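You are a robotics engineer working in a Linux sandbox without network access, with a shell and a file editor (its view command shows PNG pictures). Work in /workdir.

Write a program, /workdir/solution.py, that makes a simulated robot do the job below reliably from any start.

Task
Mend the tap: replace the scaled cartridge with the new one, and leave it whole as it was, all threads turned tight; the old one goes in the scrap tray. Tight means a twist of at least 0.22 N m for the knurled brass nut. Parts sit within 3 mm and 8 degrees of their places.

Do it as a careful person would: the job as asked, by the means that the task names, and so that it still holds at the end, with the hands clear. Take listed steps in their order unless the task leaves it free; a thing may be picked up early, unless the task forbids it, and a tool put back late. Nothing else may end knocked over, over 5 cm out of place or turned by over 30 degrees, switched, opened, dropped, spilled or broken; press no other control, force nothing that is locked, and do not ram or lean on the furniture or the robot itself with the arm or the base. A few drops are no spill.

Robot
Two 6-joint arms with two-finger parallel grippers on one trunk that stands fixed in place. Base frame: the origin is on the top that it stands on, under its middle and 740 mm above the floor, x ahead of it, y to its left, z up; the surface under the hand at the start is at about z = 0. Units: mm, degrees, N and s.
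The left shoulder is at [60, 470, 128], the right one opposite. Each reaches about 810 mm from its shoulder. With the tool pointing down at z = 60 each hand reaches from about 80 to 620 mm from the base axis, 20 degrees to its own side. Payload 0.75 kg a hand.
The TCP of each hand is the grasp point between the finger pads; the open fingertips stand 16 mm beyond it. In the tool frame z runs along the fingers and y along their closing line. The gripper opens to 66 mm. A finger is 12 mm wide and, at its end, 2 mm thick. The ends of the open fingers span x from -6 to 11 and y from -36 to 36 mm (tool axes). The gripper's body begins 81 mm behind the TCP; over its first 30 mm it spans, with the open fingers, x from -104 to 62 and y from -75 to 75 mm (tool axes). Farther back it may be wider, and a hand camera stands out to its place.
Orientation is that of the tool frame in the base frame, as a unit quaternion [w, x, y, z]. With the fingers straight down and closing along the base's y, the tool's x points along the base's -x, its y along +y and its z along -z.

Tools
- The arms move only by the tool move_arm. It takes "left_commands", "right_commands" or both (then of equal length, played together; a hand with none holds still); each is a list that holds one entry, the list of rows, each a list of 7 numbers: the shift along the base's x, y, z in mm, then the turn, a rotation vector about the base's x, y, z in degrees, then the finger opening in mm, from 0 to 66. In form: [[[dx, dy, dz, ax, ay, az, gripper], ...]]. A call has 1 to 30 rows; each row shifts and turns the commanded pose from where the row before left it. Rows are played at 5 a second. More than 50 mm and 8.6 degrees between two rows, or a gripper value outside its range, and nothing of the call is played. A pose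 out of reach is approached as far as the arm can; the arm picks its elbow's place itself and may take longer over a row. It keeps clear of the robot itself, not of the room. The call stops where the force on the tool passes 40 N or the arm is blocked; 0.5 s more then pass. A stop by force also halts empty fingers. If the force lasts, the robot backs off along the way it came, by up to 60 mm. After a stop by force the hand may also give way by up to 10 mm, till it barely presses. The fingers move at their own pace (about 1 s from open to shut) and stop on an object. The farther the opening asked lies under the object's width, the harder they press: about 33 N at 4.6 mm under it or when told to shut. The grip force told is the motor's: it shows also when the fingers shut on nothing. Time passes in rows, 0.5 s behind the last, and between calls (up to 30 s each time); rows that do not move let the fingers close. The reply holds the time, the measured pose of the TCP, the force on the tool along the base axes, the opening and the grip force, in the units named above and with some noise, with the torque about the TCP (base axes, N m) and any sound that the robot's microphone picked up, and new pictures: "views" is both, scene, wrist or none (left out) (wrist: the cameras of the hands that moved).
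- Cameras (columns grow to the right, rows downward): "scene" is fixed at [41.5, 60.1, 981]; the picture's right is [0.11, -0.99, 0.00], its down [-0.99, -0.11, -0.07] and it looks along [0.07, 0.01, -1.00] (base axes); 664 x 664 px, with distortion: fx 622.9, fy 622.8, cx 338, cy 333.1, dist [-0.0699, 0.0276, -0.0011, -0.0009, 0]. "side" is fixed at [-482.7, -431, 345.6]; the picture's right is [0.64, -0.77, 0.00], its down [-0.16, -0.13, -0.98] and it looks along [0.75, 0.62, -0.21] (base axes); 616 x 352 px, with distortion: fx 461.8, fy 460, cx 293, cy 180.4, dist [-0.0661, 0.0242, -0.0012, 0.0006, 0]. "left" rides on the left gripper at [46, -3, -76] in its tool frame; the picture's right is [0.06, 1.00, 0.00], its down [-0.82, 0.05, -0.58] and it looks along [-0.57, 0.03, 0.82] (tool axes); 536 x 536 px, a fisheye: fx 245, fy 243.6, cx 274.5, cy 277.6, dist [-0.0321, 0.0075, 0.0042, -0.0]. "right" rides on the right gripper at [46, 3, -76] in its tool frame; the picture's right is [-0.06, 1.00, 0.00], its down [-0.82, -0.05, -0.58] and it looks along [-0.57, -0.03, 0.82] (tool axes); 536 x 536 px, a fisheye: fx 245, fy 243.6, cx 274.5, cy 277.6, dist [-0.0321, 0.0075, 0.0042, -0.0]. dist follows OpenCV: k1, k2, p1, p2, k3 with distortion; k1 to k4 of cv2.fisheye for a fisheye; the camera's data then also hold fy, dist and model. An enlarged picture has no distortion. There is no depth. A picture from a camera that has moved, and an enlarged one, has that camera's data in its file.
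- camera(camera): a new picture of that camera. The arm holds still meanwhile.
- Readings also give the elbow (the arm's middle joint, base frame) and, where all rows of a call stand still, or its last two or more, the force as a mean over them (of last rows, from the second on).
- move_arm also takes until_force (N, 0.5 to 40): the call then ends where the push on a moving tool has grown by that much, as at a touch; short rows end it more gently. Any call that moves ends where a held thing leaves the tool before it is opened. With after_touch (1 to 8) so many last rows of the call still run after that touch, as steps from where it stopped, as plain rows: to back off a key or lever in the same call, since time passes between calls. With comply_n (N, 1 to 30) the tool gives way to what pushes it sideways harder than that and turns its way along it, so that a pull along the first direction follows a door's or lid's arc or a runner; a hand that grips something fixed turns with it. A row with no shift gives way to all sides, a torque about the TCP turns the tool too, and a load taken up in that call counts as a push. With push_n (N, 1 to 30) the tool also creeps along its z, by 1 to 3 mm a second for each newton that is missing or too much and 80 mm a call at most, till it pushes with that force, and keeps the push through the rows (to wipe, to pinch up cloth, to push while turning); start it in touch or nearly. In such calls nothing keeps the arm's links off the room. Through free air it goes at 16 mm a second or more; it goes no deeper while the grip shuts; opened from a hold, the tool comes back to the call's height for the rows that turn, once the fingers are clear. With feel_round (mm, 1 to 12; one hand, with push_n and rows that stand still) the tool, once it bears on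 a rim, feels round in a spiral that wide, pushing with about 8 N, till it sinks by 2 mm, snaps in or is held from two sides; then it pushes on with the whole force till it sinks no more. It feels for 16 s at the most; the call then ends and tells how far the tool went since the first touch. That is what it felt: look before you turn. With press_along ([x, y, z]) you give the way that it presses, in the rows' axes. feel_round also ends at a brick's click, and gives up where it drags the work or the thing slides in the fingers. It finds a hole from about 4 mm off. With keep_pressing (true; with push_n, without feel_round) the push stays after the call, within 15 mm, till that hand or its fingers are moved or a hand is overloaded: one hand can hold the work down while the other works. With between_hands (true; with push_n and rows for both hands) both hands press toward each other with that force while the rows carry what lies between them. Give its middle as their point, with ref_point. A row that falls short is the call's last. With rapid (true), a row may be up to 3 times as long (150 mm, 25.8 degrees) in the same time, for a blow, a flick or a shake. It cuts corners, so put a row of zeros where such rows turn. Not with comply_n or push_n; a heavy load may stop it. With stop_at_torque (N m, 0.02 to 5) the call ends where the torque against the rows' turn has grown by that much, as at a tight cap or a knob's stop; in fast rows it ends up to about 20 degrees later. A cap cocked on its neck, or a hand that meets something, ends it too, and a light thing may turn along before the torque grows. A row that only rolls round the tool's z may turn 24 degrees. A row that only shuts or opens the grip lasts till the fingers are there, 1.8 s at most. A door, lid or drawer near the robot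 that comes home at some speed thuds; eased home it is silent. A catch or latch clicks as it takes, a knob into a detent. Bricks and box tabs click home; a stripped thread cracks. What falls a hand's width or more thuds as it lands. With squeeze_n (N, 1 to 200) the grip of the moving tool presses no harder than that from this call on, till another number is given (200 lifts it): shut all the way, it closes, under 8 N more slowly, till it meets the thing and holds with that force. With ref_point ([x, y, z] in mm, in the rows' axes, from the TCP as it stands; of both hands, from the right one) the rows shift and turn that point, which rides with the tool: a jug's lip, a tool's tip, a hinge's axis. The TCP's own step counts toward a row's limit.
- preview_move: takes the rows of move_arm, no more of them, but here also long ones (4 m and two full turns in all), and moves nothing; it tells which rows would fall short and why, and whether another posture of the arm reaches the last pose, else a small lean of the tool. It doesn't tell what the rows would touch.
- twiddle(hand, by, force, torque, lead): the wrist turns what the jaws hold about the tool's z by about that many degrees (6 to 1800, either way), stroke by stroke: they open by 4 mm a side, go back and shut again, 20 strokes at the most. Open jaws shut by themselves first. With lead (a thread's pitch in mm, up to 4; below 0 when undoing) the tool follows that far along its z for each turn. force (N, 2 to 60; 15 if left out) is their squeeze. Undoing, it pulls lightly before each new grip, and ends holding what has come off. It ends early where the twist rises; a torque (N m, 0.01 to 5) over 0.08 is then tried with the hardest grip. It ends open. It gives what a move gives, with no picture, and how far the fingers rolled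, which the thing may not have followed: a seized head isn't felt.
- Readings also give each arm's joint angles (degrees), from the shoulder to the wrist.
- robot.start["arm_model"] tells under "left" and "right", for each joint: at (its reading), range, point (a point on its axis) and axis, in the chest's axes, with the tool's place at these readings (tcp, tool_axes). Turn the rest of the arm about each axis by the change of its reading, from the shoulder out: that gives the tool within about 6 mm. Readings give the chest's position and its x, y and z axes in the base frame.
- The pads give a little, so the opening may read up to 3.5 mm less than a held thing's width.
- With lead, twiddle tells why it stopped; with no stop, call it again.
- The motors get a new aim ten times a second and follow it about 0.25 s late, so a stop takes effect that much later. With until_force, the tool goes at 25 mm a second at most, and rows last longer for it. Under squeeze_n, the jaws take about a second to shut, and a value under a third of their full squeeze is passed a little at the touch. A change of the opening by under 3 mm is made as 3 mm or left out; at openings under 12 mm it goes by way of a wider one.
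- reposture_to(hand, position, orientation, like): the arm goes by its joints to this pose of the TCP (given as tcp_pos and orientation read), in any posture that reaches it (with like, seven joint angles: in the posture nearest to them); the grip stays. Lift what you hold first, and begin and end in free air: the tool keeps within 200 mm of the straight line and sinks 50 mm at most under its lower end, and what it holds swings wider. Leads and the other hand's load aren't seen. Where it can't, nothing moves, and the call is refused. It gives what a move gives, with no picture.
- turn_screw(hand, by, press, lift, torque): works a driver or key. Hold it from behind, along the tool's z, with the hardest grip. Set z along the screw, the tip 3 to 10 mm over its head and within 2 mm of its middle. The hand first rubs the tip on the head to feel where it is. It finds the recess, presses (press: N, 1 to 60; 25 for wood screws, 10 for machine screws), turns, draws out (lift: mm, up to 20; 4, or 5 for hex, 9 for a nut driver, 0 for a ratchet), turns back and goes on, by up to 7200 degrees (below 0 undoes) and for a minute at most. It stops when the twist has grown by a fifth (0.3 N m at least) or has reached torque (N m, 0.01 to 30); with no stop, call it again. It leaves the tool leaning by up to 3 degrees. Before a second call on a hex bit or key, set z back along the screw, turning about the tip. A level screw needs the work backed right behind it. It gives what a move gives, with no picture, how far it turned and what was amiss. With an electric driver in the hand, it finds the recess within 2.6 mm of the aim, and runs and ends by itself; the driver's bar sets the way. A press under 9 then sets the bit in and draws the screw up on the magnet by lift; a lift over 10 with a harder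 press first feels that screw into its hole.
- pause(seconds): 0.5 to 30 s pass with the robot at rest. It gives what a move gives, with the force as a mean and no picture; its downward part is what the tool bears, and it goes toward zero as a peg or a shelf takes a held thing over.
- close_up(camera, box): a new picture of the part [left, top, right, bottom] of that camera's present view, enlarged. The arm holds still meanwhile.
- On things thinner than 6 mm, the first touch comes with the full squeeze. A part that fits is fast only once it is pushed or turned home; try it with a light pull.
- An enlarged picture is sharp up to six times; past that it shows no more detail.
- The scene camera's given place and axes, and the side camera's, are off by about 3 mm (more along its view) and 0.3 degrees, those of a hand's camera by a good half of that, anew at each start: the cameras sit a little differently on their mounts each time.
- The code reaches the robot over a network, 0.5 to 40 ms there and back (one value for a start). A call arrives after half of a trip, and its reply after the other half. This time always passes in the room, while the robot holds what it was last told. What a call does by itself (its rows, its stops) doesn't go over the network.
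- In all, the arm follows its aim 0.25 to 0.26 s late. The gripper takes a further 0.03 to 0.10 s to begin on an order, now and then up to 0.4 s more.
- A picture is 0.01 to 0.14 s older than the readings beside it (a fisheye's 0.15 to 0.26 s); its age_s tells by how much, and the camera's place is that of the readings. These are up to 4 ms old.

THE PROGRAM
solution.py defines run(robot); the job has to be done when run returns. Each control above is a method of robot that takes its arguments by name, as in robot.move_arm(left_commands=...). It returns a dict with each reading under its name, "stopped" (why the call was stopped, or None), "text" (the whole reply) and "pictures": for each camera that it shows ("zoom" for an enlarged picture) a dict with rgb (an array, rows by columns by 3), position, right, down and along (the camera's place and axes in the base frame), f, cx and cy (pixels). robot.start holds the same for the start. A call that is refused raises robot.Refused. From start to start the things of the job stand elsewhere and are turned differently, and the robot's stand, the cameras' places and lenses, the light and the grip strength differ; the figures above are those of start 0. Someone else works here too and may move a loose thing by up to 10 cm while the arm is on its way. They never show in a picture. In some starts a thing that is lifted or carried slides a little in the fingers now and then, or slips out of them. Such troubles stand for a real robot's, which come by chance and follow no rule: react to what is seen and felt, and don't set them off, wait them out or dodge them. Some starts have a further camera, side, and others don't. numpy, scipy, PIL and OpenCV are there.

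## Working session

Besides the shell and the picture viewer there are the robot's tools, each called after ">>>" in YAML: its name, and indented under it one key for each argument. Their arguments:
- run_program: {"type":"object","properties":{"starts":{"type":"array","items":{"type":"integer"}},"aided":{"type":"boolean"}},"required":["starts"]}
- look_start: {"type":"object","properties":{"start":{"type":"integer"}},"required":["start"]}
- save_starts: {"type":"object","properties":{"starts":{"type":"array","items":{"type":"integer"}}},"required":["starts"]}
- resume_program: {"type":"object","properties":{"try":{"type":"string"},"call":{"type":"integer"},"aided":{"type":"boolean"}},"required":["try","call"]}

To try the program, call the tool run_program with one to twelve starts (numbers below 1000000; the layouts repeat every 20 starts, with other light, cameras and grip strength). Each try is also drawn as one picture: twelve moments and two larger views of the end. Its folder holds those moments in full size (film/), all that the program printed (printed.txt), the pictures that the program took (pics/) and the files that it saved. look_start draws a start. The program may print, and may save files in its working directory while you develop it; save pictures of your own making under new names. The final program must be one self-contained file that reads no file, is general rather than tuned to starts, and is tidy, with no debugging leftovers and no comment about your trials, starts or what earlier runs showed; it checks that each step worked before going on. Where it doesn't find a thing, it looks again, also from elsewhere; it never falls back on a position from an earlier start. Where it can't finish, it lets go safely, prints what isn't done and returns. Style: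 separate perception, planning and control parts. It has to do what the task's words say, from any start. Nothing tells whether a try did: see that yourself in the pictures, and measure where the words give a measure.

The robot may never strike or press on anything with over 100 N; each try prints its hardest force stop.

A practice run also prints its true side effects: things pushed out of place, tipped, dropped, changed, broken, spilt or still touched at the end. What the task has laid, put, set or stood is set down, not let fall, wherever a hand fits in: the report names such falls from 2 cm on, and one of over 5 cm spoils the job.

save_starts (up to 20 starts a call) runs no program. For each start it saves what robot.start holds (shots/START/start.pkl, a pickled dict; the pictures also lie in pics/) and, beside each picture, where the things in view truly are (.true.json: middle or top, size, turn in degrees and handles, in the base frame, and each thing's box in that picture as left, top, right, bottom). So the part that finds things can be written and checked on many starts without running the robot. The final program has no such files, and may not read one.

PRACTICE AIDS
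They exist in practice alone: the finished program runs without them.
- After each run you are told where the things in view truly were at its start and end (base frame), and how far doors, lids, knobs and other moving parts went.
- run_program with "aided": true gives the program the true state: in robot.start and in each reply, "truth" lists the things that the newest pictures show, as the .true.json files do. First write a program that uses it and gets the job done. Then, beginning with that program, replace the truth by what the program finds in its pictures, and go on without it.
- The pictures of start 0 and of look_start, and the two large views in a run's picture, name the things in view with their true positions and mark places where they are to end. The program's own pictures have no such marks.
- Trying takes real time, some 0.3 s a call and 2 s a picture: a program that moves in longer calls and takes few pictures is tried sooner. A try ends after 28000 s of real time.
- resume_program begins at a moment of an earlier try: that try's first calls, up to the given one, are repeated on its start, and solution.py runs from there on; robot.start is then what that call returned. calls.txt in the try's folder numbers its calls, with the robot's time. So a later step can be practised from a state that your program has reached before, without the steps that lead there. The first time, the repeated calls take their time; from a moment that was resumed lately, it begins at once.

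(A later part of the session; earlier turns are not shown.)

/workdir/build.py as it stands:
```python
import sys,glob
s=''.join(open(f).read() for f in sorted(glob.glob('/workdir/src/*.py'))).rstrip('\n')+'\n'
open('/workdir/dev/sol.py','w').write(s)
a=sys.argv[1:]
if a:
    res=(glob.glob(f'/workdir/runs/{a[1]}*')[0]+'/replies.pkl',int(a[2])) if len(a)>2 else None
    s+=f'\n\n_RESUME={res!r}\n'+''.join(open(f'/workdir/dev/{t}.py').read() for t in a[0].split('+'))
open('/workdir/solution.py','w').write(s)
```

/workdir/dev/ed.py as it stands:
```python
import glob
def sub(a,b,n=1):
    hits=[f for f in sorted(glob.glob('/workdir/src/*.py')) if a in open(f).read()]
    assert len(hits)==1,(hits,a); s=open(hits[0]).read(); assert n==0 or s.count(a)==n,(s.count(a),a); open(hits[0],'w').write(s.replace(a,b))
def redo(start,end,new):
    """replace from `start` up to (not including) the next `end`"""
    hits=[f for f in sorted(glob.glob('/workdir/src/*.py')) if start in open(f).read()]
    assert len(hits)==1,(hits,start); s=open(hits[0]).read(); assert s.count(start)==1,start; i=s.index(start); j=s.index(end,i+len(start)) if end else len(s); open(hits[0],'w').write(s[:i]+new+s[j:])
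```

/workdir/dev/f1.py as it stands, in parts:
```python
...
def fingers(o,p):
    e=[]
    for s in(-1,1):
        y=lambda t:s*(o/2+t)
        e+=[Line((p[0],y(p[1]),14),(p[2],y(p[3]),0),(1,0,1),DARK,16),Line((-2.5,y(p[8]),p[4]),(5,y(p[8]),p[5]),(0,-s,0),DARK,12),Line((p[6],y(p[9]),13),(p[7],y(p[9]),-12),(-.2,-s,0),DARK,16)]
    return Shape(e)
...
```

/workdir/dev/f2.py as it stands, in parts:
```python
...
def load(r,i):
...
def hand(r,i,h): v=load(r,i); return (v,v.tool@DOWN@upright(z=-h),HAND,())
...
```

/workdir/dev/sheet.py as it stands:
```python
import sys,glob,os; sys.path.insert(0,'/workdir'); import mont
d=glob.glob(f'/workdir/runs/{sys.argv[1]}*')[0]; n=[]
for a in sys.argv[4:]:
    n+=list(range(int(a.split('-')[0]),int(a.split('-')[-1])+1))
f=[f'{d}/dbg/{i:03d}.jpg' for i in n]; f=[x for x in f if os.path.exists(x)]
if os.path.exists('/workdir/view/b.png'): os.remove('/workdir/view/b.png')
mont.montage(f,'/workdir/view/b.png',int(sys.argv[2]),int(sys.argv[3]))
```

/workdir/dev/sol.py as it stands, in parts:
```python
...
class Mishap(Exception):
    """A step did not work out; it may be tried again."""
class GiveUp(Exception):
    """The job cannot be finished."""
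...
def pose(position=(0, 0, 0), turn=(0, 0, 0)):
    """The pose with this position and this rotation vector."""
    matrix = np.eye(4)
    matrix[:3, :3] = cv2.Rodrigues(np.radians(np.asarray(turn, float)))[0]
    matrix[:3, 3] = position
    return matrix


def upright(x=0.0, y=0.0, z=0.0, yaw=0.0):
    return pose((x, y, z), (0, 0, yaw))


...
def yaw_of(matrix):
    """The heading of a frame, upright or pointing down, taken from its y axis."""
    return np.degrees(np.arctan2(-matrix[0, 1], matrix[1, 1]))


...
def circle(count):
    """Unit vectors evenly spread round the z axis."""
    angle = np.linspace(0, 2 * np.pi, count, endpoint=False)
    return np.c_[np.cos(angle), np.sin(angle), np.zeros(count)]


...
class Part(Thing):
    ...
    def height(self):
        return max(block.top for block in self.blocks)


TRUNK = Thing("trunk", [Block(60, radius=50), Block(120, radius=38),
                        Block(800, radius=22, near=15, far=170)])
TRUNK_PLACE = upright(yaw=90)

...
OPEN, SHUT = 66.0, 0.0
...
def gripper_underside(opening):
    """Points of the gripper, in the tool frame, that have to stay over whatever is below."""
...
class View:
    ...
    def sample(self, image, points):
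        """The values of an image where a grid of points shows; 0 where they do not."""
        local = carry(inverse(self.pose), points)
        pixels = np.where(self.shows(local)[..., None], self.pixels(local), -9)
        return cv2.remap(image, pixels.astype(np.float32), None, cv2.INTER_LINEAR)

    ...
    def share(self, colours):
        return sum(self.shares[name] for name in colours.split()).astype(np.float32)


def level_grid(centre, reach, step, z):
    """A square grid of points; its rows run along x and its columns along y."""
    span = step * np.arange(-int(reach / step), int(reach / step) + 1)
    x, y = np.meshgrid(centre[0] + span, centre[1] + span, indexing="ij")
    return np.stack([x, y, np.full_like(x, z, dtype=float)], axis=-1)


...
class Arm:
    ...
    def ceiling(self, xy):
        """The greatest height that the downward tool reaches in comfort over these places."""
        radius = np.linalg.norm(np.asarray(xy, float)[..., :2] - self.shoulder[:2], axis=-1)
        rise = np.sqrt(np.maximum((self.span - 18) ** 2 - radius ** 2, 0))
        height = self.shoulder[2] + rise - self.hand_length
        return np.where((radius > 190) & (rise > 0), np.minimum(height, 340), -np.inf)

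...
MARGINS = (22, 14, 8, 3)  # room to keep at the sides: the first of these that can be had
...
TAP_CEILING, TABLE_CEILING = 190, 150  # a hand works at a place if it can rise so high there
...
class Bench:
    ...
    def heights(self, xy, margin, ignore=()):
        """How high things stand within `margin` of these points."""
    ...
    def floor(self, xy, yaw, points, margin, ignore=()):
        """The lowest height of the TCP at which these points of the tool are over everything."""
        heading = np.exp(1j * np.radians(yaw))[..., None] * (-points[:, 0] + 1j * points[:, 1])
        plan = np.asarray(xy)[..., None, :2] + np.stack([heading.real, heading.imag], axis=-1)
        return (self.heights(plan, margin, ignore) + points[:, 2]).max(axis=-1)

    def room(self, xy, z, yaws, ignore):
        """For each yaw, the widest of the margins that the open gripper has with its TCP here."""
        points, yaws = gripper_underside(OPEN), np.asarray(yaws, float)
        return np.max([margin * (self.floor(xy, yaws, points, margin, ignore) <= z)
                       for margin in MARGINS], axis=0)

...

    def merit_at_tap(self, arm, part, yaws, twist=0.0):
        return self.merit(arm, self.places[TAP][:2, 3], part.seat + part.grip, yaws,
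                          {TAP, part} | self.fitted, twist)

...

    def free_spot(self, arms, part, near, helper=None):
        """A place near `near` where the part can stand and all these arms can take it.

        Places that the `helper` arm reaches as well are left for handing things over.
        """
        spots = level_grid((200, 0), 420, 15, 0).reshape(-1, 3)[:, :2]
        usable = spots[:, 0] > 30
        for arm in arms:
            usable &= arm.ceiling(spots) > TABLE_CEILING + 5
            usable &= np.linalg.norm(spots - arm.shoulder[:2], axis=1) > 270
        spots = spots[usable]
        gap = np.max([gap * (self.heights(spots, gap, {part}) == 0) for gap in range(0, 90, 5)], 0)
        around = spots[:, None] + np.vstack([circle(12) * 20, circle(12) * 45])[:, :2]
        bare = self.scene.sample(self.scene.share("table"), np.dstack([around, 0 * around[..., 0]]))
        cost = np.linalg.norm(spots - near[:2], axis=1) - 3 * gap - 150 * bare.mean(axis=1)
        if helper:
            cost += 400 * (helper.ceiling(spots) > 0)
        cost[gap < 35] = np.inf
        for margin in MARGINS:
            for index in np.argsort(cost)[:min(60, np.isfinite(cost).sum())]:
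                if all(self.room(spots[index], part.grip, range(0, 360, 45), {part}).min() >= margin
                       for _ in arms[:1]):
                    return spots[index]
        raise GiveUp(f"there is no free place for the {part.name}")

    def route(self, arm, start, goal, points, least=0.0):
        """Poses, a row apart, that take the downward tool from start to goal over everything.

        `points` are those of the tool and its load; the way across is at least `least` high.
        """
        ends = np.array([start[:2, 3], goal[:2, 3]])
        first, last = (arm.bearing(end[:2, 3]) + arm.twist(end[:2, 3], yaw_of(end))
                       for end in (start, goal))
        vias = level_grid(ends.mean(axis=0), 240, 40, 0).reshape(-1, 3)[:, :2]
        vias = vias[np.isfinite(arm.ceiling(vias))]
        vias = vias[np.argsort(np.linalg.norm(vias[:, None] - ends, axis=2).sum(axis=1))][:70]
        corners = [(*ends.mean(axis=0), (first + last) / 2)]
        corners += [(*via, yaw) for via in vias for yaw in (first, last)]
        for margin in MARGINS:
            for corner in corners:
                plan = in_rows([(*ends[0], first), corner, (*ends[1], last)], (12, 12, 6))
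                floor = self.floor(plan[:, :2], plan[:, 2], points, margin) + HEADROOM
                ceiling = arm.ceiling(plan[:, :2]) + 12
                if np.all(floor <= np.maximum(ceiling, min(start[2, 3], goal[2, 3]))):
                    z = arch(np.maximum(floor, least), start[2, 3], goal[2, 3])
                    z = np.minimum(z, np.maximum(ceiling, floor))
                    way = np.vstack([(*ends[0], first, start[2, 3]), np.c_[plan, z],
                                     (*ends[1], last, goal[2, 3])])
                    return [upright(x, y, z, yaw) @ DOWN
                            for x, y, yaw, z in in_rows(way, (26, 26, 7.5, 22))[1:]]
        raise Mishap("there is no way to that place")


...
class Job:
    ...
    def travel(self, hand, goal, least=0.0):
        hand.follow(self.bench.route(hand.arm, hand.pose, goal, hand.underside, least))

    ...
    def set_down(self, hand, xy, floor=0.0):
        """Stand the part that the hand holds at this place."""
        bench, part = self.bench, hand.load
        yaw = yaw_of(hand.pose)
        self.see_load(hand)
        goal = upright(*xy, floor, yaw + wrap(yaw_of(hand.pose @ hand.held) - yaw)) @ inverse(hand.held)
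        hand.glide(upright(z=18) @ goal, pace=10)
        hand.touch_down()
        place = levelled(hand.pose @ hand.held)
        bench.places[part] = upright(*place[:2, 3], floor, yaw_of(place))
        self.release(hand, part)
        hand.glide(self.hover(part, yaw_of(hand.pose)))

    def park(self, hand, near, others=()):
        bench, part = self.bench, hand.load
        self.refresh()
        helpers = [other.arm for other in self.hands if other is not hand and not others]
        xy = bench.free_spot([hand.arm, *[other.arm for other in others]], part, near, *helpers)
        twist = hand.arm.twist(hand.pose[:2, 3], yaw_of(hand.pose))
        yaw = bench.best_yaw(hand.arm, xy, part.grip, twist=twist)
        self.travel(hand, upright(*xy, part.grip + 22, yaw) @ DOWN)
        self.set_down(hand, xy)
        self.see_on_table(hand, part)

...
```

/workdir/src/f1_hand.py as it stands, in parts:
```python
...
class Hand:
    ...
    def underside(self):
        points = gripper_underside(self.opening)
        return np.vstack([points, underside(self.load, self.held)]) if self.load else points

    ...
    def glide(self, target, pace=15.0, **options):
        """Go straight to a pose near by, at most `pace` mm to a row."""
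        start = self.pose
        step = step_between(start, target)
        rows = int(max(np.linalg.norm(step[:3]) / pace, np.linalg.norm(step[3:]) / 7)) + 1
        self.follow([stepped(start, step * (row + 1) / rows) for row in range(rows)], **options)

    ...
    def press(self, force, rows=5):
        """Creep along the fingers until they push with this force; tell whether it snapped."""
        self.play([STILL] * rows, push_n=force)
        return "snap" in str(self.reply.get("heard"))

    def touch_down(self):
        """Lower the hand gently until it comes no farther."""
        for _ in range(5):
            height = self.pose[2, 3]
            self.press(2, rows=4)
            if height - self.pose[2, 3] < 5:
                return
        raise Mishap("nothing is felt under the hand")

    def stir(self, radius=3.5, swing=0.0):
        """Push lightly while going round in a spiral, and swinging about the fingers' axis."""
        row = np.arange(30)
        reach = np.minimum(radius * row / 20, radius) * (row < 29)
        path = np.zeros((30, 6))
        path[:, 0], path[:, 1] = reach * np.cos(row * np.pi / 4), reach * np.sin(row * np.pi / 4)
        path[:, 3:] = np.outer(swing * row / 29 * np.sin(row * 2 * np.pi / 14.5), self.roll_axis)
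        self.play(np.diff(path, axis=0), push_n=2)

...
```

View /workdir/runs/026_start4/film.png

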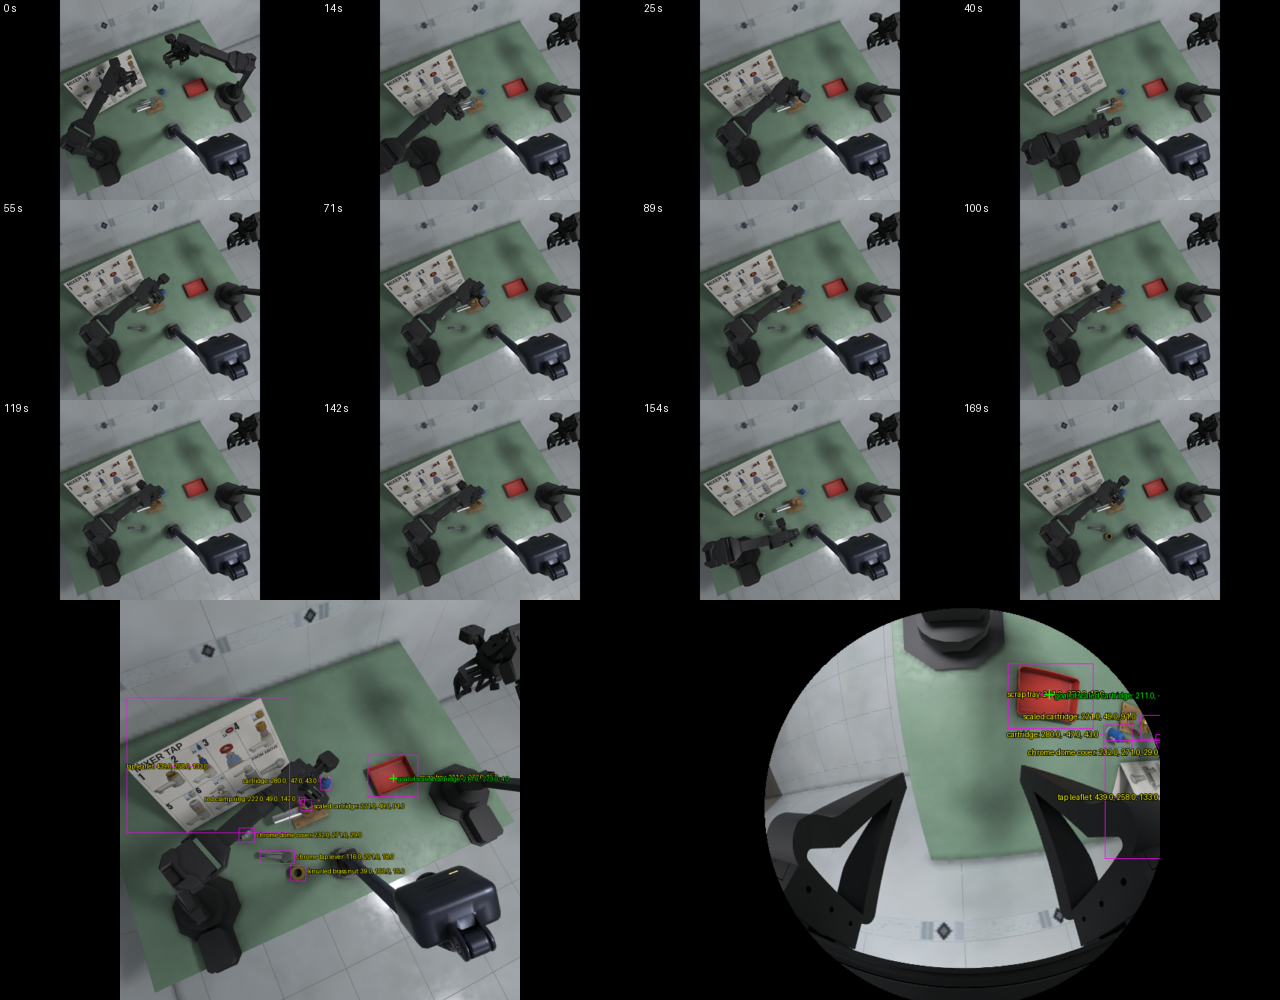

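```bash
cd /workdir; grep -v "set_fingers\|search scrap\|search new" runs/026_start4/log.txt | cut -c1-170 | tail -62; sed -n 18,32p runs/026_start4/trace.txt
```

```text
   #1 t6 search tap (radial,420) s0.75 [224.  52.   0.] y-0.0 t0.0
   #4 t14 match FINGERS s0.93 [ 1.5 -1.4  1.5] y0.1 t0.0 d[ 1.5 -1.4  1.5 -0.  -0.   0.1]
   #5 t14 search tap (fisheye,80) s0.62 [216.  68.   0.] y-0.0 t0.0
   #6 t14 match BOARD s0.84 [218.3  63.9  -2.1] y1.6 t3.7 d[ 2.3 -4.1 -2.1  2.8  2.4  1.6]
   #7 t14 match tap s0.73 [218.4  63.3  -4.1] y1.4 t2.8 d[ 0.2 -0.7 -2.  -1.5 -0.  -0.3]
   cal [ 1.4 -0.4  0.6 -1.7 -2.2 -0.3] [ 1.3  2.2 -0.3] [-0. -0.  0.] [226.   50.9   0. ] y-0.2 t0.0 res [-0.  0.  0.] 0.0
   #8 t16 match tap s0.76 [226.2  51.3  -0.9] y-0.1 t0.5 d[ 0.2  0.4 -0.9  0.4  0.1  0.2]
   cal [ 1.2 -0.1  0.3 -1.7 -2.4 -0.8] [ 1.3  2.2 -0.3] [-0. -0.  0.] [226.9  48.3   0. ] y-0.5 t0.0 res [-0.1  0.3  0.2] 0.3
   #9 t20 match tap s0.80 [224.7  48.3   1.6] y-0.3 t0.4 d[-2.2  0.   1.6 -0.3 -0.2  0.2]
   cal [ 0.9  0.3 -0.  -1.6 -2.3 -1.2] [ 1.3  2.2 -0.3] [-0.6 -0.1 -0.1] [226.7  47.8   0. ] y-0.5 t0.0 res [ 0.3 -0.3 -0.2] 1.1
   #10 t25 match tap s0.81 [227.6  48.5   0.1] y-0.5 t0.2 d[ 0.9  0.7  0.1  0.  -0.2  0. ]
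   cal [ 0.9  0.2  0.1 -1.5 -2.2 -1.1] [ 1.3  2.2 -0.3] [-0.5 -0.  -0.1] [226.4  48.7   0. ] y-0.4 t0.0 res [ 0.  -0.2 -0.1] 1.3
take off the lever
   #11 t27 match lever s0.72 [226.2  48.6 117.1] y-0.9 t0.2 d[-0.2 -0.1  0.1 -0.2 -0.1 -0.5] true [221.0, 82.0] z117.0 y-180.0 t0
    c18 settle x1 [224.6  46.8 186.1] y-91 o61.0 M0.06 miss [ 1.6  1.8  1.9  0.  -0.3  0.1]
    c20 settle x1 [226.7  49.4 134.8] y-91 o61.0 M0.01 miss [-0.5 -0.8  0.2  0.4  0.4  0.4]
    c22 t34.1 !! None / pop {}
   #14 t38 match lever s0.81 [111.9 165.   30.2] y-9.8 t0.8 d[-0.4 -0.2  1.1 -0.   0.4  0.1] true [111.0, 198.0] z30.0 y171.0 t0
    c27 touch_down x1 [109.1 166.8  31.6] y-100 o36.5 M-0.01 under [108.8 166.7  14.7]
   #15 t43 search lever (None,25) s0.88 [105.9 169.5   0. ] y-28.0 t0.0 true [116.0, 201.0] z0.0 y153.0 t0
   #16 t43 match lever s0.75 [107.1 170.8   0.2] y-28.6 t0.2 d[ 0.5  1.7  0.2 -0.2  0.1 -0.6] true [116.0, 201.0] z0.0 y153.0 t0
take off the dome cover
   #17 t47 match dome cover s0.80 [226.2  48.3  58. ] y-0.4 t0.1 d[-0.1 -0.4 -0.  -0.   0.   0. ] true [221.0, 50.0] z58.0 y-180.0 t0
    c34 settle x1 [225.4  47.2 166.2] y-70 o66.1 M0.03 miss [ 0.9  1.1  1.8 -0.5 -0.2  0. ]
    c36 settle x1 [226.6  49.1 100.1] y-71 o66.1 M-0.03 miss [-0.4 -0.8 -0.1  0.4  0.2  0.3]
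    c38 t55.4 !! None / pop {}
   #20 t60 match dome cover s0.79 [244.7 269.9  33.3] y20.1 t1.0 d[-0.5  0.6  0.3  0.3  0.2  0. ] true [238.0, 271.0] z33.0 y-162.0 t1
    c43 touch_down x1 [244.1 270.9  55.9] y-50 o52.4 M-0.02 under [243.5 271.2  14.1]
   #21 t65 search dome cover (None,25) s0.73 [237.9 272.6   0. ] y-0.0 t0.0 true [232.0, 271.0] z0.0 y-164.0 t0
   #22 t65 match dome cover s0.84 [238.3 270.   -0.6] y20.1 t0.0 d[-0.5 -2.5 -0.6  0.   0.   0. ] true [232.0, 271.0] z0.0 y-164.0 t0
take off the nut
   #23 t71 match nut s0.83 [226.5  48.   72.4] y-0.4 t0.2 d[ 0.2 -0.7  0.4 -0.  -0.2 -0. ] true [221.0, 50.0] z72.0 y-180.0 t0
    c50 settle x1 [226.9  48.6 166. ] y-159 o66.1 M-0.07 miss [-0.4 -0.6  2.   0.4 -0.1  0.1]
    c52 settle x1 [226.6  48.3  98.8] y-158 o66.1 M-0.03 miss [-0.1 -0.3  0.2  0.3  0.2  0. ]
    c54 roll[-180.0] x1 [223.1  48.1  97.4] y21 o45.5 M-0.11 under [223.1  49.3  70.4]
    c56 roll[179.5] x1 [224.7  51.3  94.2] y-157 o65.5 M0.01 under [224.   54.8  67.4]
    c58 settle x2 [227.5  49.1 100.3] y-158 o65.5 M-0.06 miss [-1.2 -0.4  0.7 -0.   0.3  0. ]
    c60 roll[-180.0] x1 [222.8  48.  101.8] y20 o45.5 M-0.14 under [222.7  49.1  74.8]
    c62 roll[180.2] x1 [230.5  51.8 105.4] y-157 o65.5 M0.02 under [230.1  54.3  78.5]
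    c66 settle x4 [225.8  49.1 101.4] y-158 o65.5 M0.02 miss [ 0.5 -0.4 -0.4  0.3 -0.  -0.2]
    c68 roll[-180.0] x1 [224.8  48.7 102.7] y20 o45.5 M-0.09 under [224.2  49.6  75.8]
    c70 roll[179.5] x1 [230.6  51.2 105.8] y-157 o65.5 M0.03 under [229.3  53.3  78.9]
    c72 settle x2 [225.3  48.1 100.4] y-159 o65.5 M-0.01 miss [ 1.1  0.5  0.6  0.2 -0.2  0.1]
    c74 roll[-180.0] x1 [225.9  49.2 101.9] y21 o45.5 M-0.04 under [225.4  50.2  74.9]
    c76 roll[180.0] x1 [228.5  52.3 106.8] y-157 o65.5 M0.07 under [227.   54.8  80. ]
    c78 settle x2 [225.5  48.6 100. ] y-159 o65.5 M-0.06 miss [ 0.9  0.   1.   0.3 -0.1  0.3]
    c80 roll[-180.0] x1 [225.6  49.1 101.4] y21 o45.5 M-0.09 under [225.   49.8  74.4]
    c82 roll[180.2] x1 [227.7  52.4 105.8] y-158 o65.5 M0.03 under [226.3  54.3  78.9]
    c84 settle x2 [226.4  47.7 101.1] y-159 o65.5 M-0.09 miss [-0.   1.  -0.1  0.   0.   0.1]
    c86 roll[-180.0] x1 [225.6  48.9 102.5] y21 o45.5 M-0.10 under [225.1  50.   75.6]
    c88 roll[180.0] x1 [227.6  51.5 106.9] y-157 o65.5 M0.08 under [226.2  53.7  80. ]
    c94 settle x6 [226.5  48.6  99. ] y-158 o65.5 M-0.02 miss [-0.2  0.   2.   0.2 -0.3  0. ]
    c96 roll[-180.0] x1 [221.3  48.9 103.8] y20 o45.4 M-0.12 under [220.7  49.4  76.8]
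   #26 t150 match nut s0.90 [ 34.8 165.6  39.1] y158.0 t1.6 d[-0.9  0.1  6.8  0.1  0.3  0. ] true [30.0, 166.0] z37.0 y-31.0 t2
    c103 touch_down x1 [ 34.7 165.8  35. ] y-0 o45.4 M0.01 under [ 35.4 165.4  14.8]
   #27 t156 search nut (None,25) s0.95 [ 41.  159.8   0. ] y-0.0 t0.0 true [39.0, 160.0] z0.0 y-30.0 t0
   #28 t156 match nut s0.80 [ 43.2 160.2   2.1] y157.8 t0.2 d[-1.9 -1.2  2.1 -0.  -0.2 -0. ] true [39.0, 160.0] z0.0 y-30.0 t0
take off the ring
   #29 t161 match ring s0.86 [226.2  47.9  89.3] y-0.4 t0.0 d[-0.1 -0.8 -0.7 -0.   0.   0. ] true [221.0, 50.0] z90.0 y-178.0 t0
    c110 settle x1 [227.3  47.1 166.7] y-70 o57.4 M-0.07 miss [-1.1  0.8  1.3 -0.2 -0.1 -0.1]
    c112 settle x1 [225.8  48.7 110.9] y-70 o57.4 M-0.03 miss [ 0.5 -0.8 -0.9  0.2 -0.  -0. ]
Stopped: there is no free place for the ring. Not done: take off the ring; put the scaled cartridge into the scrap tray; fit the new cartridge; fit the ring; fit the nut;
c30 t43.3 l n4 [ 1.6 -6.7 47.6 -1.9  0.6  0.1] w57  -> [107.4 172.   74. ] F[-0.2  0.1 -2.4] Mz0.0 o56.5  
c32 t46.8 l n12 [ 117.2 -113.7   89.8    2.     0.1   29.1] w66  -> [222.6  54.1 166.7] F[-2.6  6.1 -1.4] Mz-0.06 o66.1  
c34 t47.8 l n2 [ 1.6  2.8  9.4 -0.7 -0.3 -0.4] w66  -> [224.2  54.9 168.6] F[-1.4  1.5 -2.8] Mz0.03 o66.1  
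c35 t50.0 l n8 [  0.6   2.4 -72.4   0.5   0.1   0.4] w66  -> [225.5  56.5 108.4] F[ 0.  -0.2  2.2] Mz0.0 o66.1  
c36 t50.9 l n2 [-1.1 -1.1 -6.1  0.  -0.   0. ] w66  -> [225.7  56.5 102.4] F[ 0.9 -0.2  1.4] Mz-0.03 o66.1  
c37 t52.2 l n2 [0. 0. 0. 0. 0. 0.] w0  -> [224.5  56.  102.2] F[-0.5 -0.5  5.5] Mz0.01 o52.7  
c38 t55.4 l n13 [  1.8  -0.6 101.3  -0.8  -0.3  -0.1] w0  -> [227.1  55.2 187.7] F[-0.2 -1.5 -2.4] Mz0.01 o52.7  pop
c40 t59.7 l n15 [  11.5  220.2 -126.9   -0.2   -0.1   21.1] w0  -> [239.1 274.9  76.3] F[ 2.8 -3.8 -0.5] Mz0.09 o52.4  
c42 t60.9 l n3 [  0.1   0.4 -19.7   1.4   1.4   0.1] w0  -> [239.1 275.7  60.2] F[ 0.5 -1.4  2.2] Mz0.0 o52.4  
c43 t62.2 l n4 [0. 0. 0. 0. 0. 0.] w0 {'push_n': 2} -> [239.3 275.8  57.4] F[-0.2 -1.   1.8] Mz-0.02 o52.4  
c44 t63.0 l n1 [0.  0.  2.5 0.  0.  0. ] w0  -> [238.6 276.3  57.3] F[-0.2 -0.1  0.9] Mz0.0 o52.4  
c45 t64.1 l n2 [0. 0. 0. 0. 0. 0.] w66  -> [238.4 276.2  57.2] F[ 0.4 -1.6  0.7] Mz0.03 o66.1  
c46 t65.4 l n4 [ 1.7 -3.6 44.  -0.5 -1.3 -0.5] w66  -> [239.2 276.2  96.1] F[ 0.2  0.4 -2.2] Mz-0.04 o66.1  
c48 t70.6 l n21 [ -16.4 -220.2   68.3   -3.5    3.  -109.5] w66  -> [226.7  54.2 164.7] F[-2.6  6.3 -2.4] Mz0.03 o66.1  
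c50 t71.7 l n2 [-2.5  4.7 10.1 -2.  -2.1  0.5] w66  -> [225.7  56.2 168.3] F[ 2.6 -7.2  1.2] Mz-0.07 o66.1  
```

```bash
cd /workdir; cat > solution.py <<'E'
import numpy as np
def run(robot):
    def mv(rows,**k):
        r=robot.move_arm(left_commands=[rows],**k); print(len(rows),np.sum(rows,0)[:3],k,r['time'],r['left_tcp_pos'],r['left_wrist_force'],r['stopped']); return r
    Z=[0]*7
    for f,n,c in((2,4,8),(2,8,4),(2,20,2),(4,4,6),(4,8,4),(3,8,4)):
        for i in range(c): r=mv([Z]*n,push_n=f)
        print(r['text'][:600])
        mv([[0,0,10,0,0,0,0]]*4+[Z]); mv([[0,0,-10,0,0,0,0]]*2+[Z]); print()
    for f in(3,5,8):
        mv([[0,0,-2,0,0,0,0]]*16,until_force=f)
        mv([[0,0,10,0,0,0,0]]*4+[Z]); mv([[0,0,-10,0,0,0,0]]*2+[Z]); print()
E
```

```text
(no output)
```

>>> resume_program:
  try: "026_start4"
  call: 42
  aided: true

```text
start 4: the program ran to its end; ended at 147 s after 49 calls; force stops 0; side effects: tap cover is still touched; picture: runs/027_start4/film.png
truly, at the start (base frame, mm): cartridge middle [280.0, -47.0, 43.0], turned -145.0 degrees; chrome dome cover middle [221.0, 50.0, 87.0], turned -180.0 degrees; chrome tap lever middle [221.0, 82.0, 135.0], turned -180.0 degrees; scrap tray top [211.0, -273.0, 4.0], turned -92.0 degrees; tap leaflet middle [439.0, 258.0, 133.0], turned -83.0 degrees; scrap tray middle [211.0, -273.0, 15.0], turned -92.0 degrees
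truly, at the end (base frame, mm): cartridge middle [280.0, -47.0, 43.0], turned -145.0 degrees; knurled brass nut middle [221.0, 50.0, 88.0], turned -180.0 degrees; chrome dome cover middle [239.0, 270.0, 52.0], turned -169.0 degrees; chrome tap lever middle [116.0, 201.0, 18.0], turned 153.0 degrees; scaled cartridge middle [221.0, 49.0, 91.0], turned -180.0 degrees; scrap tray top [211.0, -273.0, 4.0], turned -92.0 degrees; tap leaflet middle [439.0, 258.0, 133.0], turned -83.0 degrees; scrap tray middle [211.0, -273.0, 15.0], turned -92.0 degrees
entation: [0.006, 0.001, 1.0, 0.009]
right_wrist_force: [-0.6, 0.1, -0.5]
right_mean force: [-0.15, -0.12, -0.02]
right_wrist_torque: [0.0, -0.02, -0.02]
right_opening: 66.1
right_finger_force: 0.1
right_joint
5 [ 0  0 40] {} 117.5 [233.9, 280.8, 74.6] [0.0, -0.3, -4.0] None
3 [  0   0 -20] {} 118.6 [237.7, 276.6, 61.5] [1.0, -0.1, 1.7] None

8 [0 0 0] {'push_n': 3} 120.8 [238.5, 276.2, 52.0] [1.4, -0.2, 2.3] None
8 [0 0 0] {'push_n': 3} 122.9 [237.6, 276.9, 43.0] [1.1, 0.7, 7.4] None
8 [0 0 0] {'push_n': 3} 125.0 [237.5, 276.9, 43.0] [-0.1, 1.4, 8.9] None
8 [0 0 0] {'push_n': 3} 127.1 [237.4, 276.9, 43.0] [-0.1, 2.3, 9.7] None
time: 127.1
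left_tcp_pos: [237.4, 276.9, 43.0]
left_orientation: [-0.018, 0.396, 0.918, -0.005]
left_wrist_force: [-0.1, 2.3, 9.7]
left_mean force: [-0.06, 0.93, 5.57]
left_wrist_torque: [0.2, -0.03, 0.02]
left_opening: 52.2
left_finger_force: 25.4
left_joint angles: [46.3, -4.6, 0.0, 133.7, 1.8, 52.6, -1.5]
left_elbow: [83.7, 444.0, 432.1]
right_tcp_pos: [267.0, -470.4, 328.5]
right_orientation: [0.006, 0.001, 1.0, 0.009]
right_wrist_force: [-0.1, -0.5, 0.8]
right_mean force: [0.05, -0.06, 0.03]
right_wrist_torque: [-0.01, 0.01, 0.0]
right_opening: 66.1
right_finger_force: 0.1
right_joint ang
5 [ 0  0 40] {} 128.6 [234.2, 280.1, 75.4] [0.7, 0.4, -3.9] None
3 [  0   0 -20] {} 129.8 [237.4, 276.9, 63.7] [0.2, -0.7, 1.9] None

16 [  0   0 -32] {'until_force': 3} 132.7 [237.7, 276.2, 42.8] [0.9, -1.4, 2.8] stopped in row 12 (left hand): the force on the tool changed by as much as was asked; the commanded pose now lies on the row's line, as far along as the tool got
5 [ 0  0 40] {} 134.2 [235.8, 278.8, 78.5] [0.2, -0.3, -3.7] None
3 [  0   0 -20] {} 135.4 [239.3, 275.4, 66.3] [0.9, -0.4, 1.4] None

16 [  0   0 -32] {'until_force': 5} 138.1 [238.5, 276.0, 48.6] [0.2, -0.4, 0.5] stopped in row 11 (left hand): the force on the tool changed by as much as was asked; the commanded pose now lies on the row's line, as far along as the tool got
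5 [ 0  0 40] {} 139.6 [235.6, 278.8, 83.7] [0.3, 1.5, -3.3] None
3 [  0   0 -20] {} 140.8 [239.3, 275.1, 72.6] [0.3, -0.8, 1.1] None

16 [  0   0 -32] {'until_force': 8} 144.2 [239.1, 275.3, 48.8] [-1.1, 0.5, 1.2] stopped in row 15 (left hand): the force on the tool changed by as much as was asked; the commanded pose now lies on the row's line, as far along as the tool got
5 [ 0  0 40] {} 145.7 [235.1, 279.4, 82.8] [0.0, 0.1, -4.1] None
3 [  0   0 -20] {} 146.9 [239.6, 274.8, 71.7] [0.1, -0.2, 1.4] None
```

```bash
cd /workdir; grep -E "^[0-9]+ \[|^$" runs/027_start4/printed.txt | cut -c1-130 | head -48
```

```text
4 [0 0 0] {'push_n': 2} 62.2 [239.3, 275.8, 57.3] [-0.5, -1.1, 1.1] None
4 [0 0 0] {'push_n': 2} 63.6 [239.3, 275.8, 53.7] [0.6, -0.7, 0.9] None
4 [0 0 0] {'push_n': 2} 64.9 [239.4, 275.5, 50.8] [0.9, -0.6, 1.4] None
4 [0 0 0] {'push_n': 2} 66.2 [239.5, 275.5, 47.5] [-0.2, -0.2, 2.1] None
4 [0 0 0] {'push_n': 2} 67.5 [239.0, 275.9, 44.3] [0.2, -0.6, 1.8] None
4 [0 0 0] {'push_n': 2} 68.8 [239.2, 275.8, 42.9] [-0.2, 0.7, 8.6] None
4 [0 0 0] {'push_n': 2} 70.2 [238.6, 276.5, 43.2] [0.6, 0.2, 0.4] None
4 [0 0 0] {'push_n': 2} 71.5 [238.6, 276.5, 43.2] [-1.5, -0.4, 7.0] None
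5 [ 0  0 40] {} 73.0 [235.5, 279.6, 75.0] [-0.3, 0.3, -3.4] None
3 [  0   0 -20] {} 74.1 [240.0, 274.8, 63.6] [0.6, -0.9, 2.7] None

8 [0 0 0] {'push_n': 2} 76.2 [239.8, 275.4, 57.5] [0.4, -1.0, 1.5] None
8 [0 0 0] {'push_n': 2} 78.4 [239.8, 275.3, 51.1] [1.2, -0.6, 3.0] None
8 [0 0 0] {'push_n': 2} 80.5 [240.0, 275.3, 44.3] [0.4, -0.8, 2.0] None
8 [0 0 0] {'push_n': 2} 82.6 [239.8, 275.5, 43.1] [0.8, -1.3, 2.0] None
5 [ 0  0 40] {} 84.1 [236.1, 279.0, 78.3] [1.4, 0.3, -2.9] None
3 [  0   0 -20] {} 85.2 [239.9, 275.1, 66.2] [0.1, -1.0, 2.8] None

20 [0 0 0] {'push_n': 2} 89.8 [239.6, 275.3, 49.8] [0.1, 0.0, 2.2] None
20 [0 0 0] {'push_n': 2} 94.3 [239.0, 276.0, 42.9] [0.9, 0.8, 7.0] None
5 [ 0  0 40] {} 95.8 [235.2, 280.1, 75.9] [0.6, 0.2, -3.0] None
3 [  0   0 -20] {} 96.9 [239.2, 275.5, 64.1] [0.3, 0.2, 1.2] None

4 [0 0 0] {'push_n': 4} 98.3 [239.3, 275.5, 58.2] [0.6, -0.7, 1.6] None
4 [0 0 0] {'push_n': 4} 99.6 [238.8, 276.0, 51.0] [1.1, -0.8, 1.8] None
4 [0 0 0] {'push_n': 4} 100.9 [238.7, 276.1, 44.5] [0.5, -0.7, 1.5] None
4 [0 0 0] {'push_n': 4} 102.2 [238.5, 276.2, 43.0] [-0.5, 2.0, 9.9] None
4 [0 0 0] {'push_n': 4} 103.5 [238.4, 276.3, 43.0] [0.9, 0.7, 2.8] None
4 [0 0 0] {'push_n': 4} 104.9 [238.4, 276.3, 43.0] [-1.4, 0.5, 9.1] None
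5 [ 0  0 40] {} 106.4 [234.3, 280.4, 74.8] [0.2, 0.1, -2.3] None
3 [  0   0 -20] {} 107.5 [238.1, 276.9, 62.9] [-0.3, -0.2, 1.1] None

8 [0 0 0] {'push_n': 4} 109.6 [237.6, 277.0, 50.2] [0.0, 0.9, 1.7] None
8 [0 0 0] {'push_n': 4} 111.8 [237.7, 277.0, 42.9] [1.0, -0.9, 6.4] None
8 [0 0 0] {'push_n': 4} 113.9 [237.7, 277.0, 42.9] [1.1, 0.0, 5.7] None
8 [0 0 0] {'push_n': 4} 116.0 [237.7, 277.0, 42.9] [0.7, -0.3, 6.2] None
5 [ 0  0 40] {} 117.5 [233.9, 280.8, 74.6] [0.0, -0.3, -4.0] None
3 [  0   0 -20] {} 118.6 [237.7, 276.6, 61.5] [1.0, -0.1, 1.7] None

8 [0 0 0] {'push_n': 3} 120.8 [238.5, 276.2, 52.0] [1.4, -0.2, 2.3] None
8 [0 0 0] {'push_n': 3} 122.9 [237.6, 276.9, 43.0] [1.1, 0.7, 7.4] None
8 [0 0 0] {'push_n': 3} 125.0 [237.5, 276.9, 43.0] [-0.1, 1.4, 8.9] None
8 [0 0 0] {'push_n': 3} 127.1 [237.4, 276.9, 43.0] [-0.1, 2.3, 9.7] None
5 [ 0  0 40] {} 128.6 [234.2, 280.1, 75.4] [0.7, 0.4, -3.9] None
3 [  0   0 -20] {} 129.8 [237.4, 276.9, 63.7] [0.2, -0.7, 1.9] None

16 [  0   0 -32] {'until_force': 3} 132.7 [237.7, 276.2, 42.8] [0.9, -1.4, 2.8] stopped in row 12 (left hand): the force on the to
5 [ 0  0 40] {} 134.2 [235.8, 278.8, 78.5] [0.2, -0.3, -3.7] None
```

```bash
cd /workdir/dev; python - <<'E'
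from ed import *
redo("    def room(self, xy, z, yaws, ignore):","    def merit_at_tap",'''    def room(self, xy, z, yaws, ignore, points=gripper_underside(OPEN)):
        """For each yaw, the widest of the margins that these points of a tool have here."""
        yaws = np.asarray(yaws, float)
        return np.max([margin * (self.floor(xy, yaws, points, margin, ignore) <= z)
                       for margin in MARGINS], axis=0)

    def merit(self, arm, xy, z, yaws, ignore, twist=0.0):
        """How good each yaw is for work at this place: room first, then a wrist near `twist`."""
        twists = arm.twist(xy, np.asarray(yaws, float))
        merit = 10 * self.room(xy, z, yaws, ignore) - 0.3 * np.abs(twists - twist)
        return np.where(np.abs(twists) < 155, merit, -np.inf)

    def best_yaw(self, arm, xy, z, ignore=(), twist=0.0, load=None):
        """The best yaw for work at this place; `load` are points under a part in the fingers."""
        yaws = np.arange(-180, 180, 10.0)
        merit = self.merit(arm, xy, z, yaws, ignore, twist)
        if load is not None:
            merit += 10 * self.room(xy, load[:, 2].max(), yaws, ignore, load)
        return yaws[merit.argmax()]

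''')
redo("    def free_spot(","    def route(",'''    def free_spot(self, arms, part, near):
        """A place near `near` where the part can stand and all these arms can take it.

        The middle of the bench, which both arms reach, is kept for handing things over.
        """
        spots = level_grid((200, 0), 420, 20, 0).reshape(-1, 3)[:, :2]
        for arm in arms:
            spots = spots[(spots[:, 0] > 30) & (arm.ceiling(spots) > TABLE_CEILING + 5)
                          & (np.linalg.norm(spots - arm.shoulder[:2], axis=1) > 250)]
        gap = np.max([gap * (self.heights(spots, gap + part.radius, {part}) == 0)
                      for gap in range(0, 65, 5)], axis=0)
        spots, gap = spots[gap >= 15], gap[gap >= 15]
        if not len(spots):
            raise GiveUp(f"there is no free place for the {part.name}")
        around = spots[:, None] + np.vstack([circle(12) * 20, circle(12) * 45])[:, :2]
        bare = self.scene.sample(self.scene.share("table"), np.insert(around, 2, 0, axis=-1))
        cost = np.linalg.norm(spots - near[:2], axis=1) - 4 * gap - 150 * bare.mean(axis=1)
        if len(arms) == 1:
            cost += 400 * (spots[:, 1] * np.sign(arms[0].shoulder[1]) < 90)
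        best = np.argsort(cost)[:120]
        room = self.room(spots[best, None], part.grip, range(0, 360, 45), {part})
        return spots[best[np.argmin(cost[best] - 6 * room.mean(axis=1) - 20 * room.max(axis=1))]]

''')
sub('''        return max(block.top for block in self.blocks)
''','''        return max(block.top for block in self.blocks)

    @property
    def radius(self):
        return self.blocks[0].radius
''')
redo("    def touch_down(self):","    def stir(",'''    def touch_down(self):
        """Lower the hand gently until it comes no farther."""
        for _ in range(12):
            height = self.pose[2, 3]
            self.press(3, rows=8)
            if height - self.pose[2, 3] < 4:
                return
        raise Mishap("nothing is felt under the hand")

''')
sub("hand.glide(upright(z=18) @ goal, pace=10)","hand.glide(upright(z=12) @ goal, pace=10)")
redo("        helpers = [other.arm","        self.travel(hand, upright(*xy, part.grip + 22",'''        xy = bench.free_spot([each.arm for each in (hand, *others)], part, near)
        twist = hand.arm.twist(hand.pose[:2, 3], yaw_of(hand.pose))
        yaw = bench.best_yaw(hand.arm, xy, part.grip, twist=twist, load=underside(part, hand.held))
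''')
E
cd ..; python build.py dbg
```

```text
(no output)
```

>>> run_program:
  starts: [4]
  aided: true

```text
start 4: the program ran to its end; ended at 199 s after 131 calls; force stops 0; side effects: none; picture: runs/028_start4/film.png
truly, at the start (base frame, mm): cartridge middle [280.0, -47.0, 43.0], turned -145.0 degrees; chrome dome cover middle [221.0, 50.0, 87.0], turned -180.0 degrees; chrome tap lever middle [221.0, 82.0, 135.0], turned -180.0 degrees; scrap tray top [211.0, -273.0, 4.0], turned -92.0 degrees; tap leaflet middle [439.0, 258.0, 133.0], turned -83.0 degrees; scrap tray middle [211.0, -273.0, 15.0], turned -92.0 degrees
truly, at the end (base frame, mm): cartridge middle [280.0, -47.0, 43.0], turned -145.0 degrees; red clamp ring middle [33.0, 140.0, 4.0], turned -59.0 degrees; knurled brass nut middle [33.0, 225.0, 16.0], turned -32.0 degrees; chrome dome cover middle [253.0, 265.0, 29.0], turned -161.0 degrees; chrome tap lever middle [117.0, 194.0, 18.0], turned 170.0 degrees; scaled cartridge middle [221.0, 49.0, 91.0], turned -179.0 degrees; scrap tray top [211.0, -273.0, 4.0], turned -92.0 degrees; tap leaflet middle [439.0, 258.0, 133.0], turned -83.0 degrees; scrap tray middle [211.0, -273.0, 15.0], turned -92.0 degrees
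  the scaled cartridge does not show on the tap
Stopped: stop. Not done: put the scaled cartridge into the scrap tray; fit the new cartridge; fit the ring; fit the nut; fit the dome cover; fit the lever; move the hands clear.
```

```bash
cd /workdir; grep  "touch_down\|match\|^[a-z]" runs/028_start4/log.txt | cut -c1-170 | tail -32; python dev/sheet.py 028 2 700 33-40
```

```text
find the things
   #4 t13 match FINGERS s0.93 [ 1.5 -1.4  1.5] y0.1 t0.0 d[ 1.5 -1.4  1.5 -0.  -0.   0.1]
   #6 t13 match BOARD s0.84 [218.3  64.4  -1.3] y1.6 t4.0 d[ 2.3 -3.6 -1.3  3.   2.6  1.7]
   #7 t13 match tap s0.72 [218.4  63.7  -3.6] y1.4 t2.8 d[ 0.2 -0.8 -2.2 -1.7 -0.2 -0.3]
   #8 t16 match tap s0.74 [226.1  50.8  -1.1] y-0.2 t0.3 d[ 0.2 -0.1 -1.1  0.3  0.1  0. ]
   #9 t19 match tap s0.79 [224.6  47.6   0.8] y-0.1 t0.3 d[-2.4 -0.4  0.8 -0.2 -0.3  0.2]
   #10 t24 match tap s0.81 [227.2  48.2   0.2] y-0.5 t0.3 d[ 0.5  0.2  0.2 -0.  -0.3 -0. ]
take off the lever
   #11 t26 match lever s0.72 [226.3  48.7 117. ] y-0.8 t0.2 d[-0.2  0.3 -0.  -0.2 -0.1 -0.4] true [221.0, 82.0] z117.0 y-180.0 t0
   #14 t38 match lever s0.81 [123.8 162.3  28.4] y-11.1 t0.4 d[-0.4  1.2  0.2  0.3  0.4 -1.1] true [123.0, 195.0] z28.0 y170.0 t0
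    c30 touch_down x3 [116.7 159.3  17.8] y-100 o36.5 M-0.04 under [116.6 160.3   0.1]
   #16 t49 match lever s0.69 [117.7 160.9   0.4] y-11.1 t0.2 d[ 1.   0.8  0.4  0.1 -0.2  0.9] true [117.0, 194.0] z0.0 y170.0 t0
take off the dome cover
   #17 t52 match dome cover s0.81 [226.5  48.3  57.8] y-0.4 t0.1 d[ 0.  -0.  -0.2 -0.  -0.1  0. ] true [221.0, 50.0] z58.0 y-180.0 t0
   #20 t65 match dome cover s0.79 [258.8 258.7  32. ] y19.8 t2.1 d[-0.  -0.7  0.9 -0.6 -0.1 -0. ] true [252.0, 261.0] z31.0 y-160.0 t2
    c47 touch_down x2 [259.3 262.   40.8] y-50 o52.6 M-0.05 under [259.1 261.9  -0.4]
   #22 t74 match dome cover s0.84 [259.4 262.9  -0.4] y19.9 t0.1 d[-0.4 -1.9 -0.4 -0.1 -0.   0. ] true [253.0, 265.0] z0.0 y-161.0 t0
take off the nut
   #23 t79 match nut s0.82 [226.1  48.1  72.9] y-0.4 t0.2 d[-0.4 -0.2  0.9 -0.  -0.2  0. ] true [221.0, 50.0] z72.0 y-180.0 t0
   #26 t154 match nut s0.88 [ 42.9 217.3  37.9] y158.2 t2.2 d[-0.1  0.6  3.3  0.1  0.7  0. ] true [37.0, 218.0] z35.0 y-31.0 t2
    c105 touch_down x2 [ 38.2 222.6  25.1] y0 o45.4 M0.03 under [ 37.7 222.2   1.4]
   #28 t163 match nut s0.79 [ 38.5 224.1   1.9] y158.2 t0.2 d[-0.5 -0.8  1.9  0.1 -0.1 -0. ] true [33.0, 225.0] z0.0 y-32.0 t0
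take off the ring
   #29 t167 match ring s0.74 [225.8  47.6  90.2] y-0.4 t0.0 d[-0.7 -0.8  0.2  0.   0.   0. ] true [220.0, 49.0] z90.0 y-179.0 t0
   #32 t182 match ring s0.83 [ 43.7 143.   30.6] y119.6 t5.2 d[-0.3 -0.   0.5 -2.  -0.8  0. ] true [39.0, 143.0] z29.0 y-59.0 t3
    c124 touch_down x3 [ 38.5 139.3  19.6] y50 o33.8 M-0.01 under [ 38.1 138.2   0.1]
   #34 t192 match ring s0.79 [ 37.7 139.2   0.4] y119.9 t0.3 d[-0.   0.4  0.4 -0.3  0.1 -0. ] true [33.0, 140.0] z0.0 y-59.0 t0
put the scaled cartridge into the scrap tray
   #37 t199 match scaled cartridge s0.50 [226.   47.5  45.9] y0.1 t0.2 d[-0.5 -0.9 -2.1 -0.2  0.   0.5] true [221.0, 49.0] z48.0 y-179.0 t0
```

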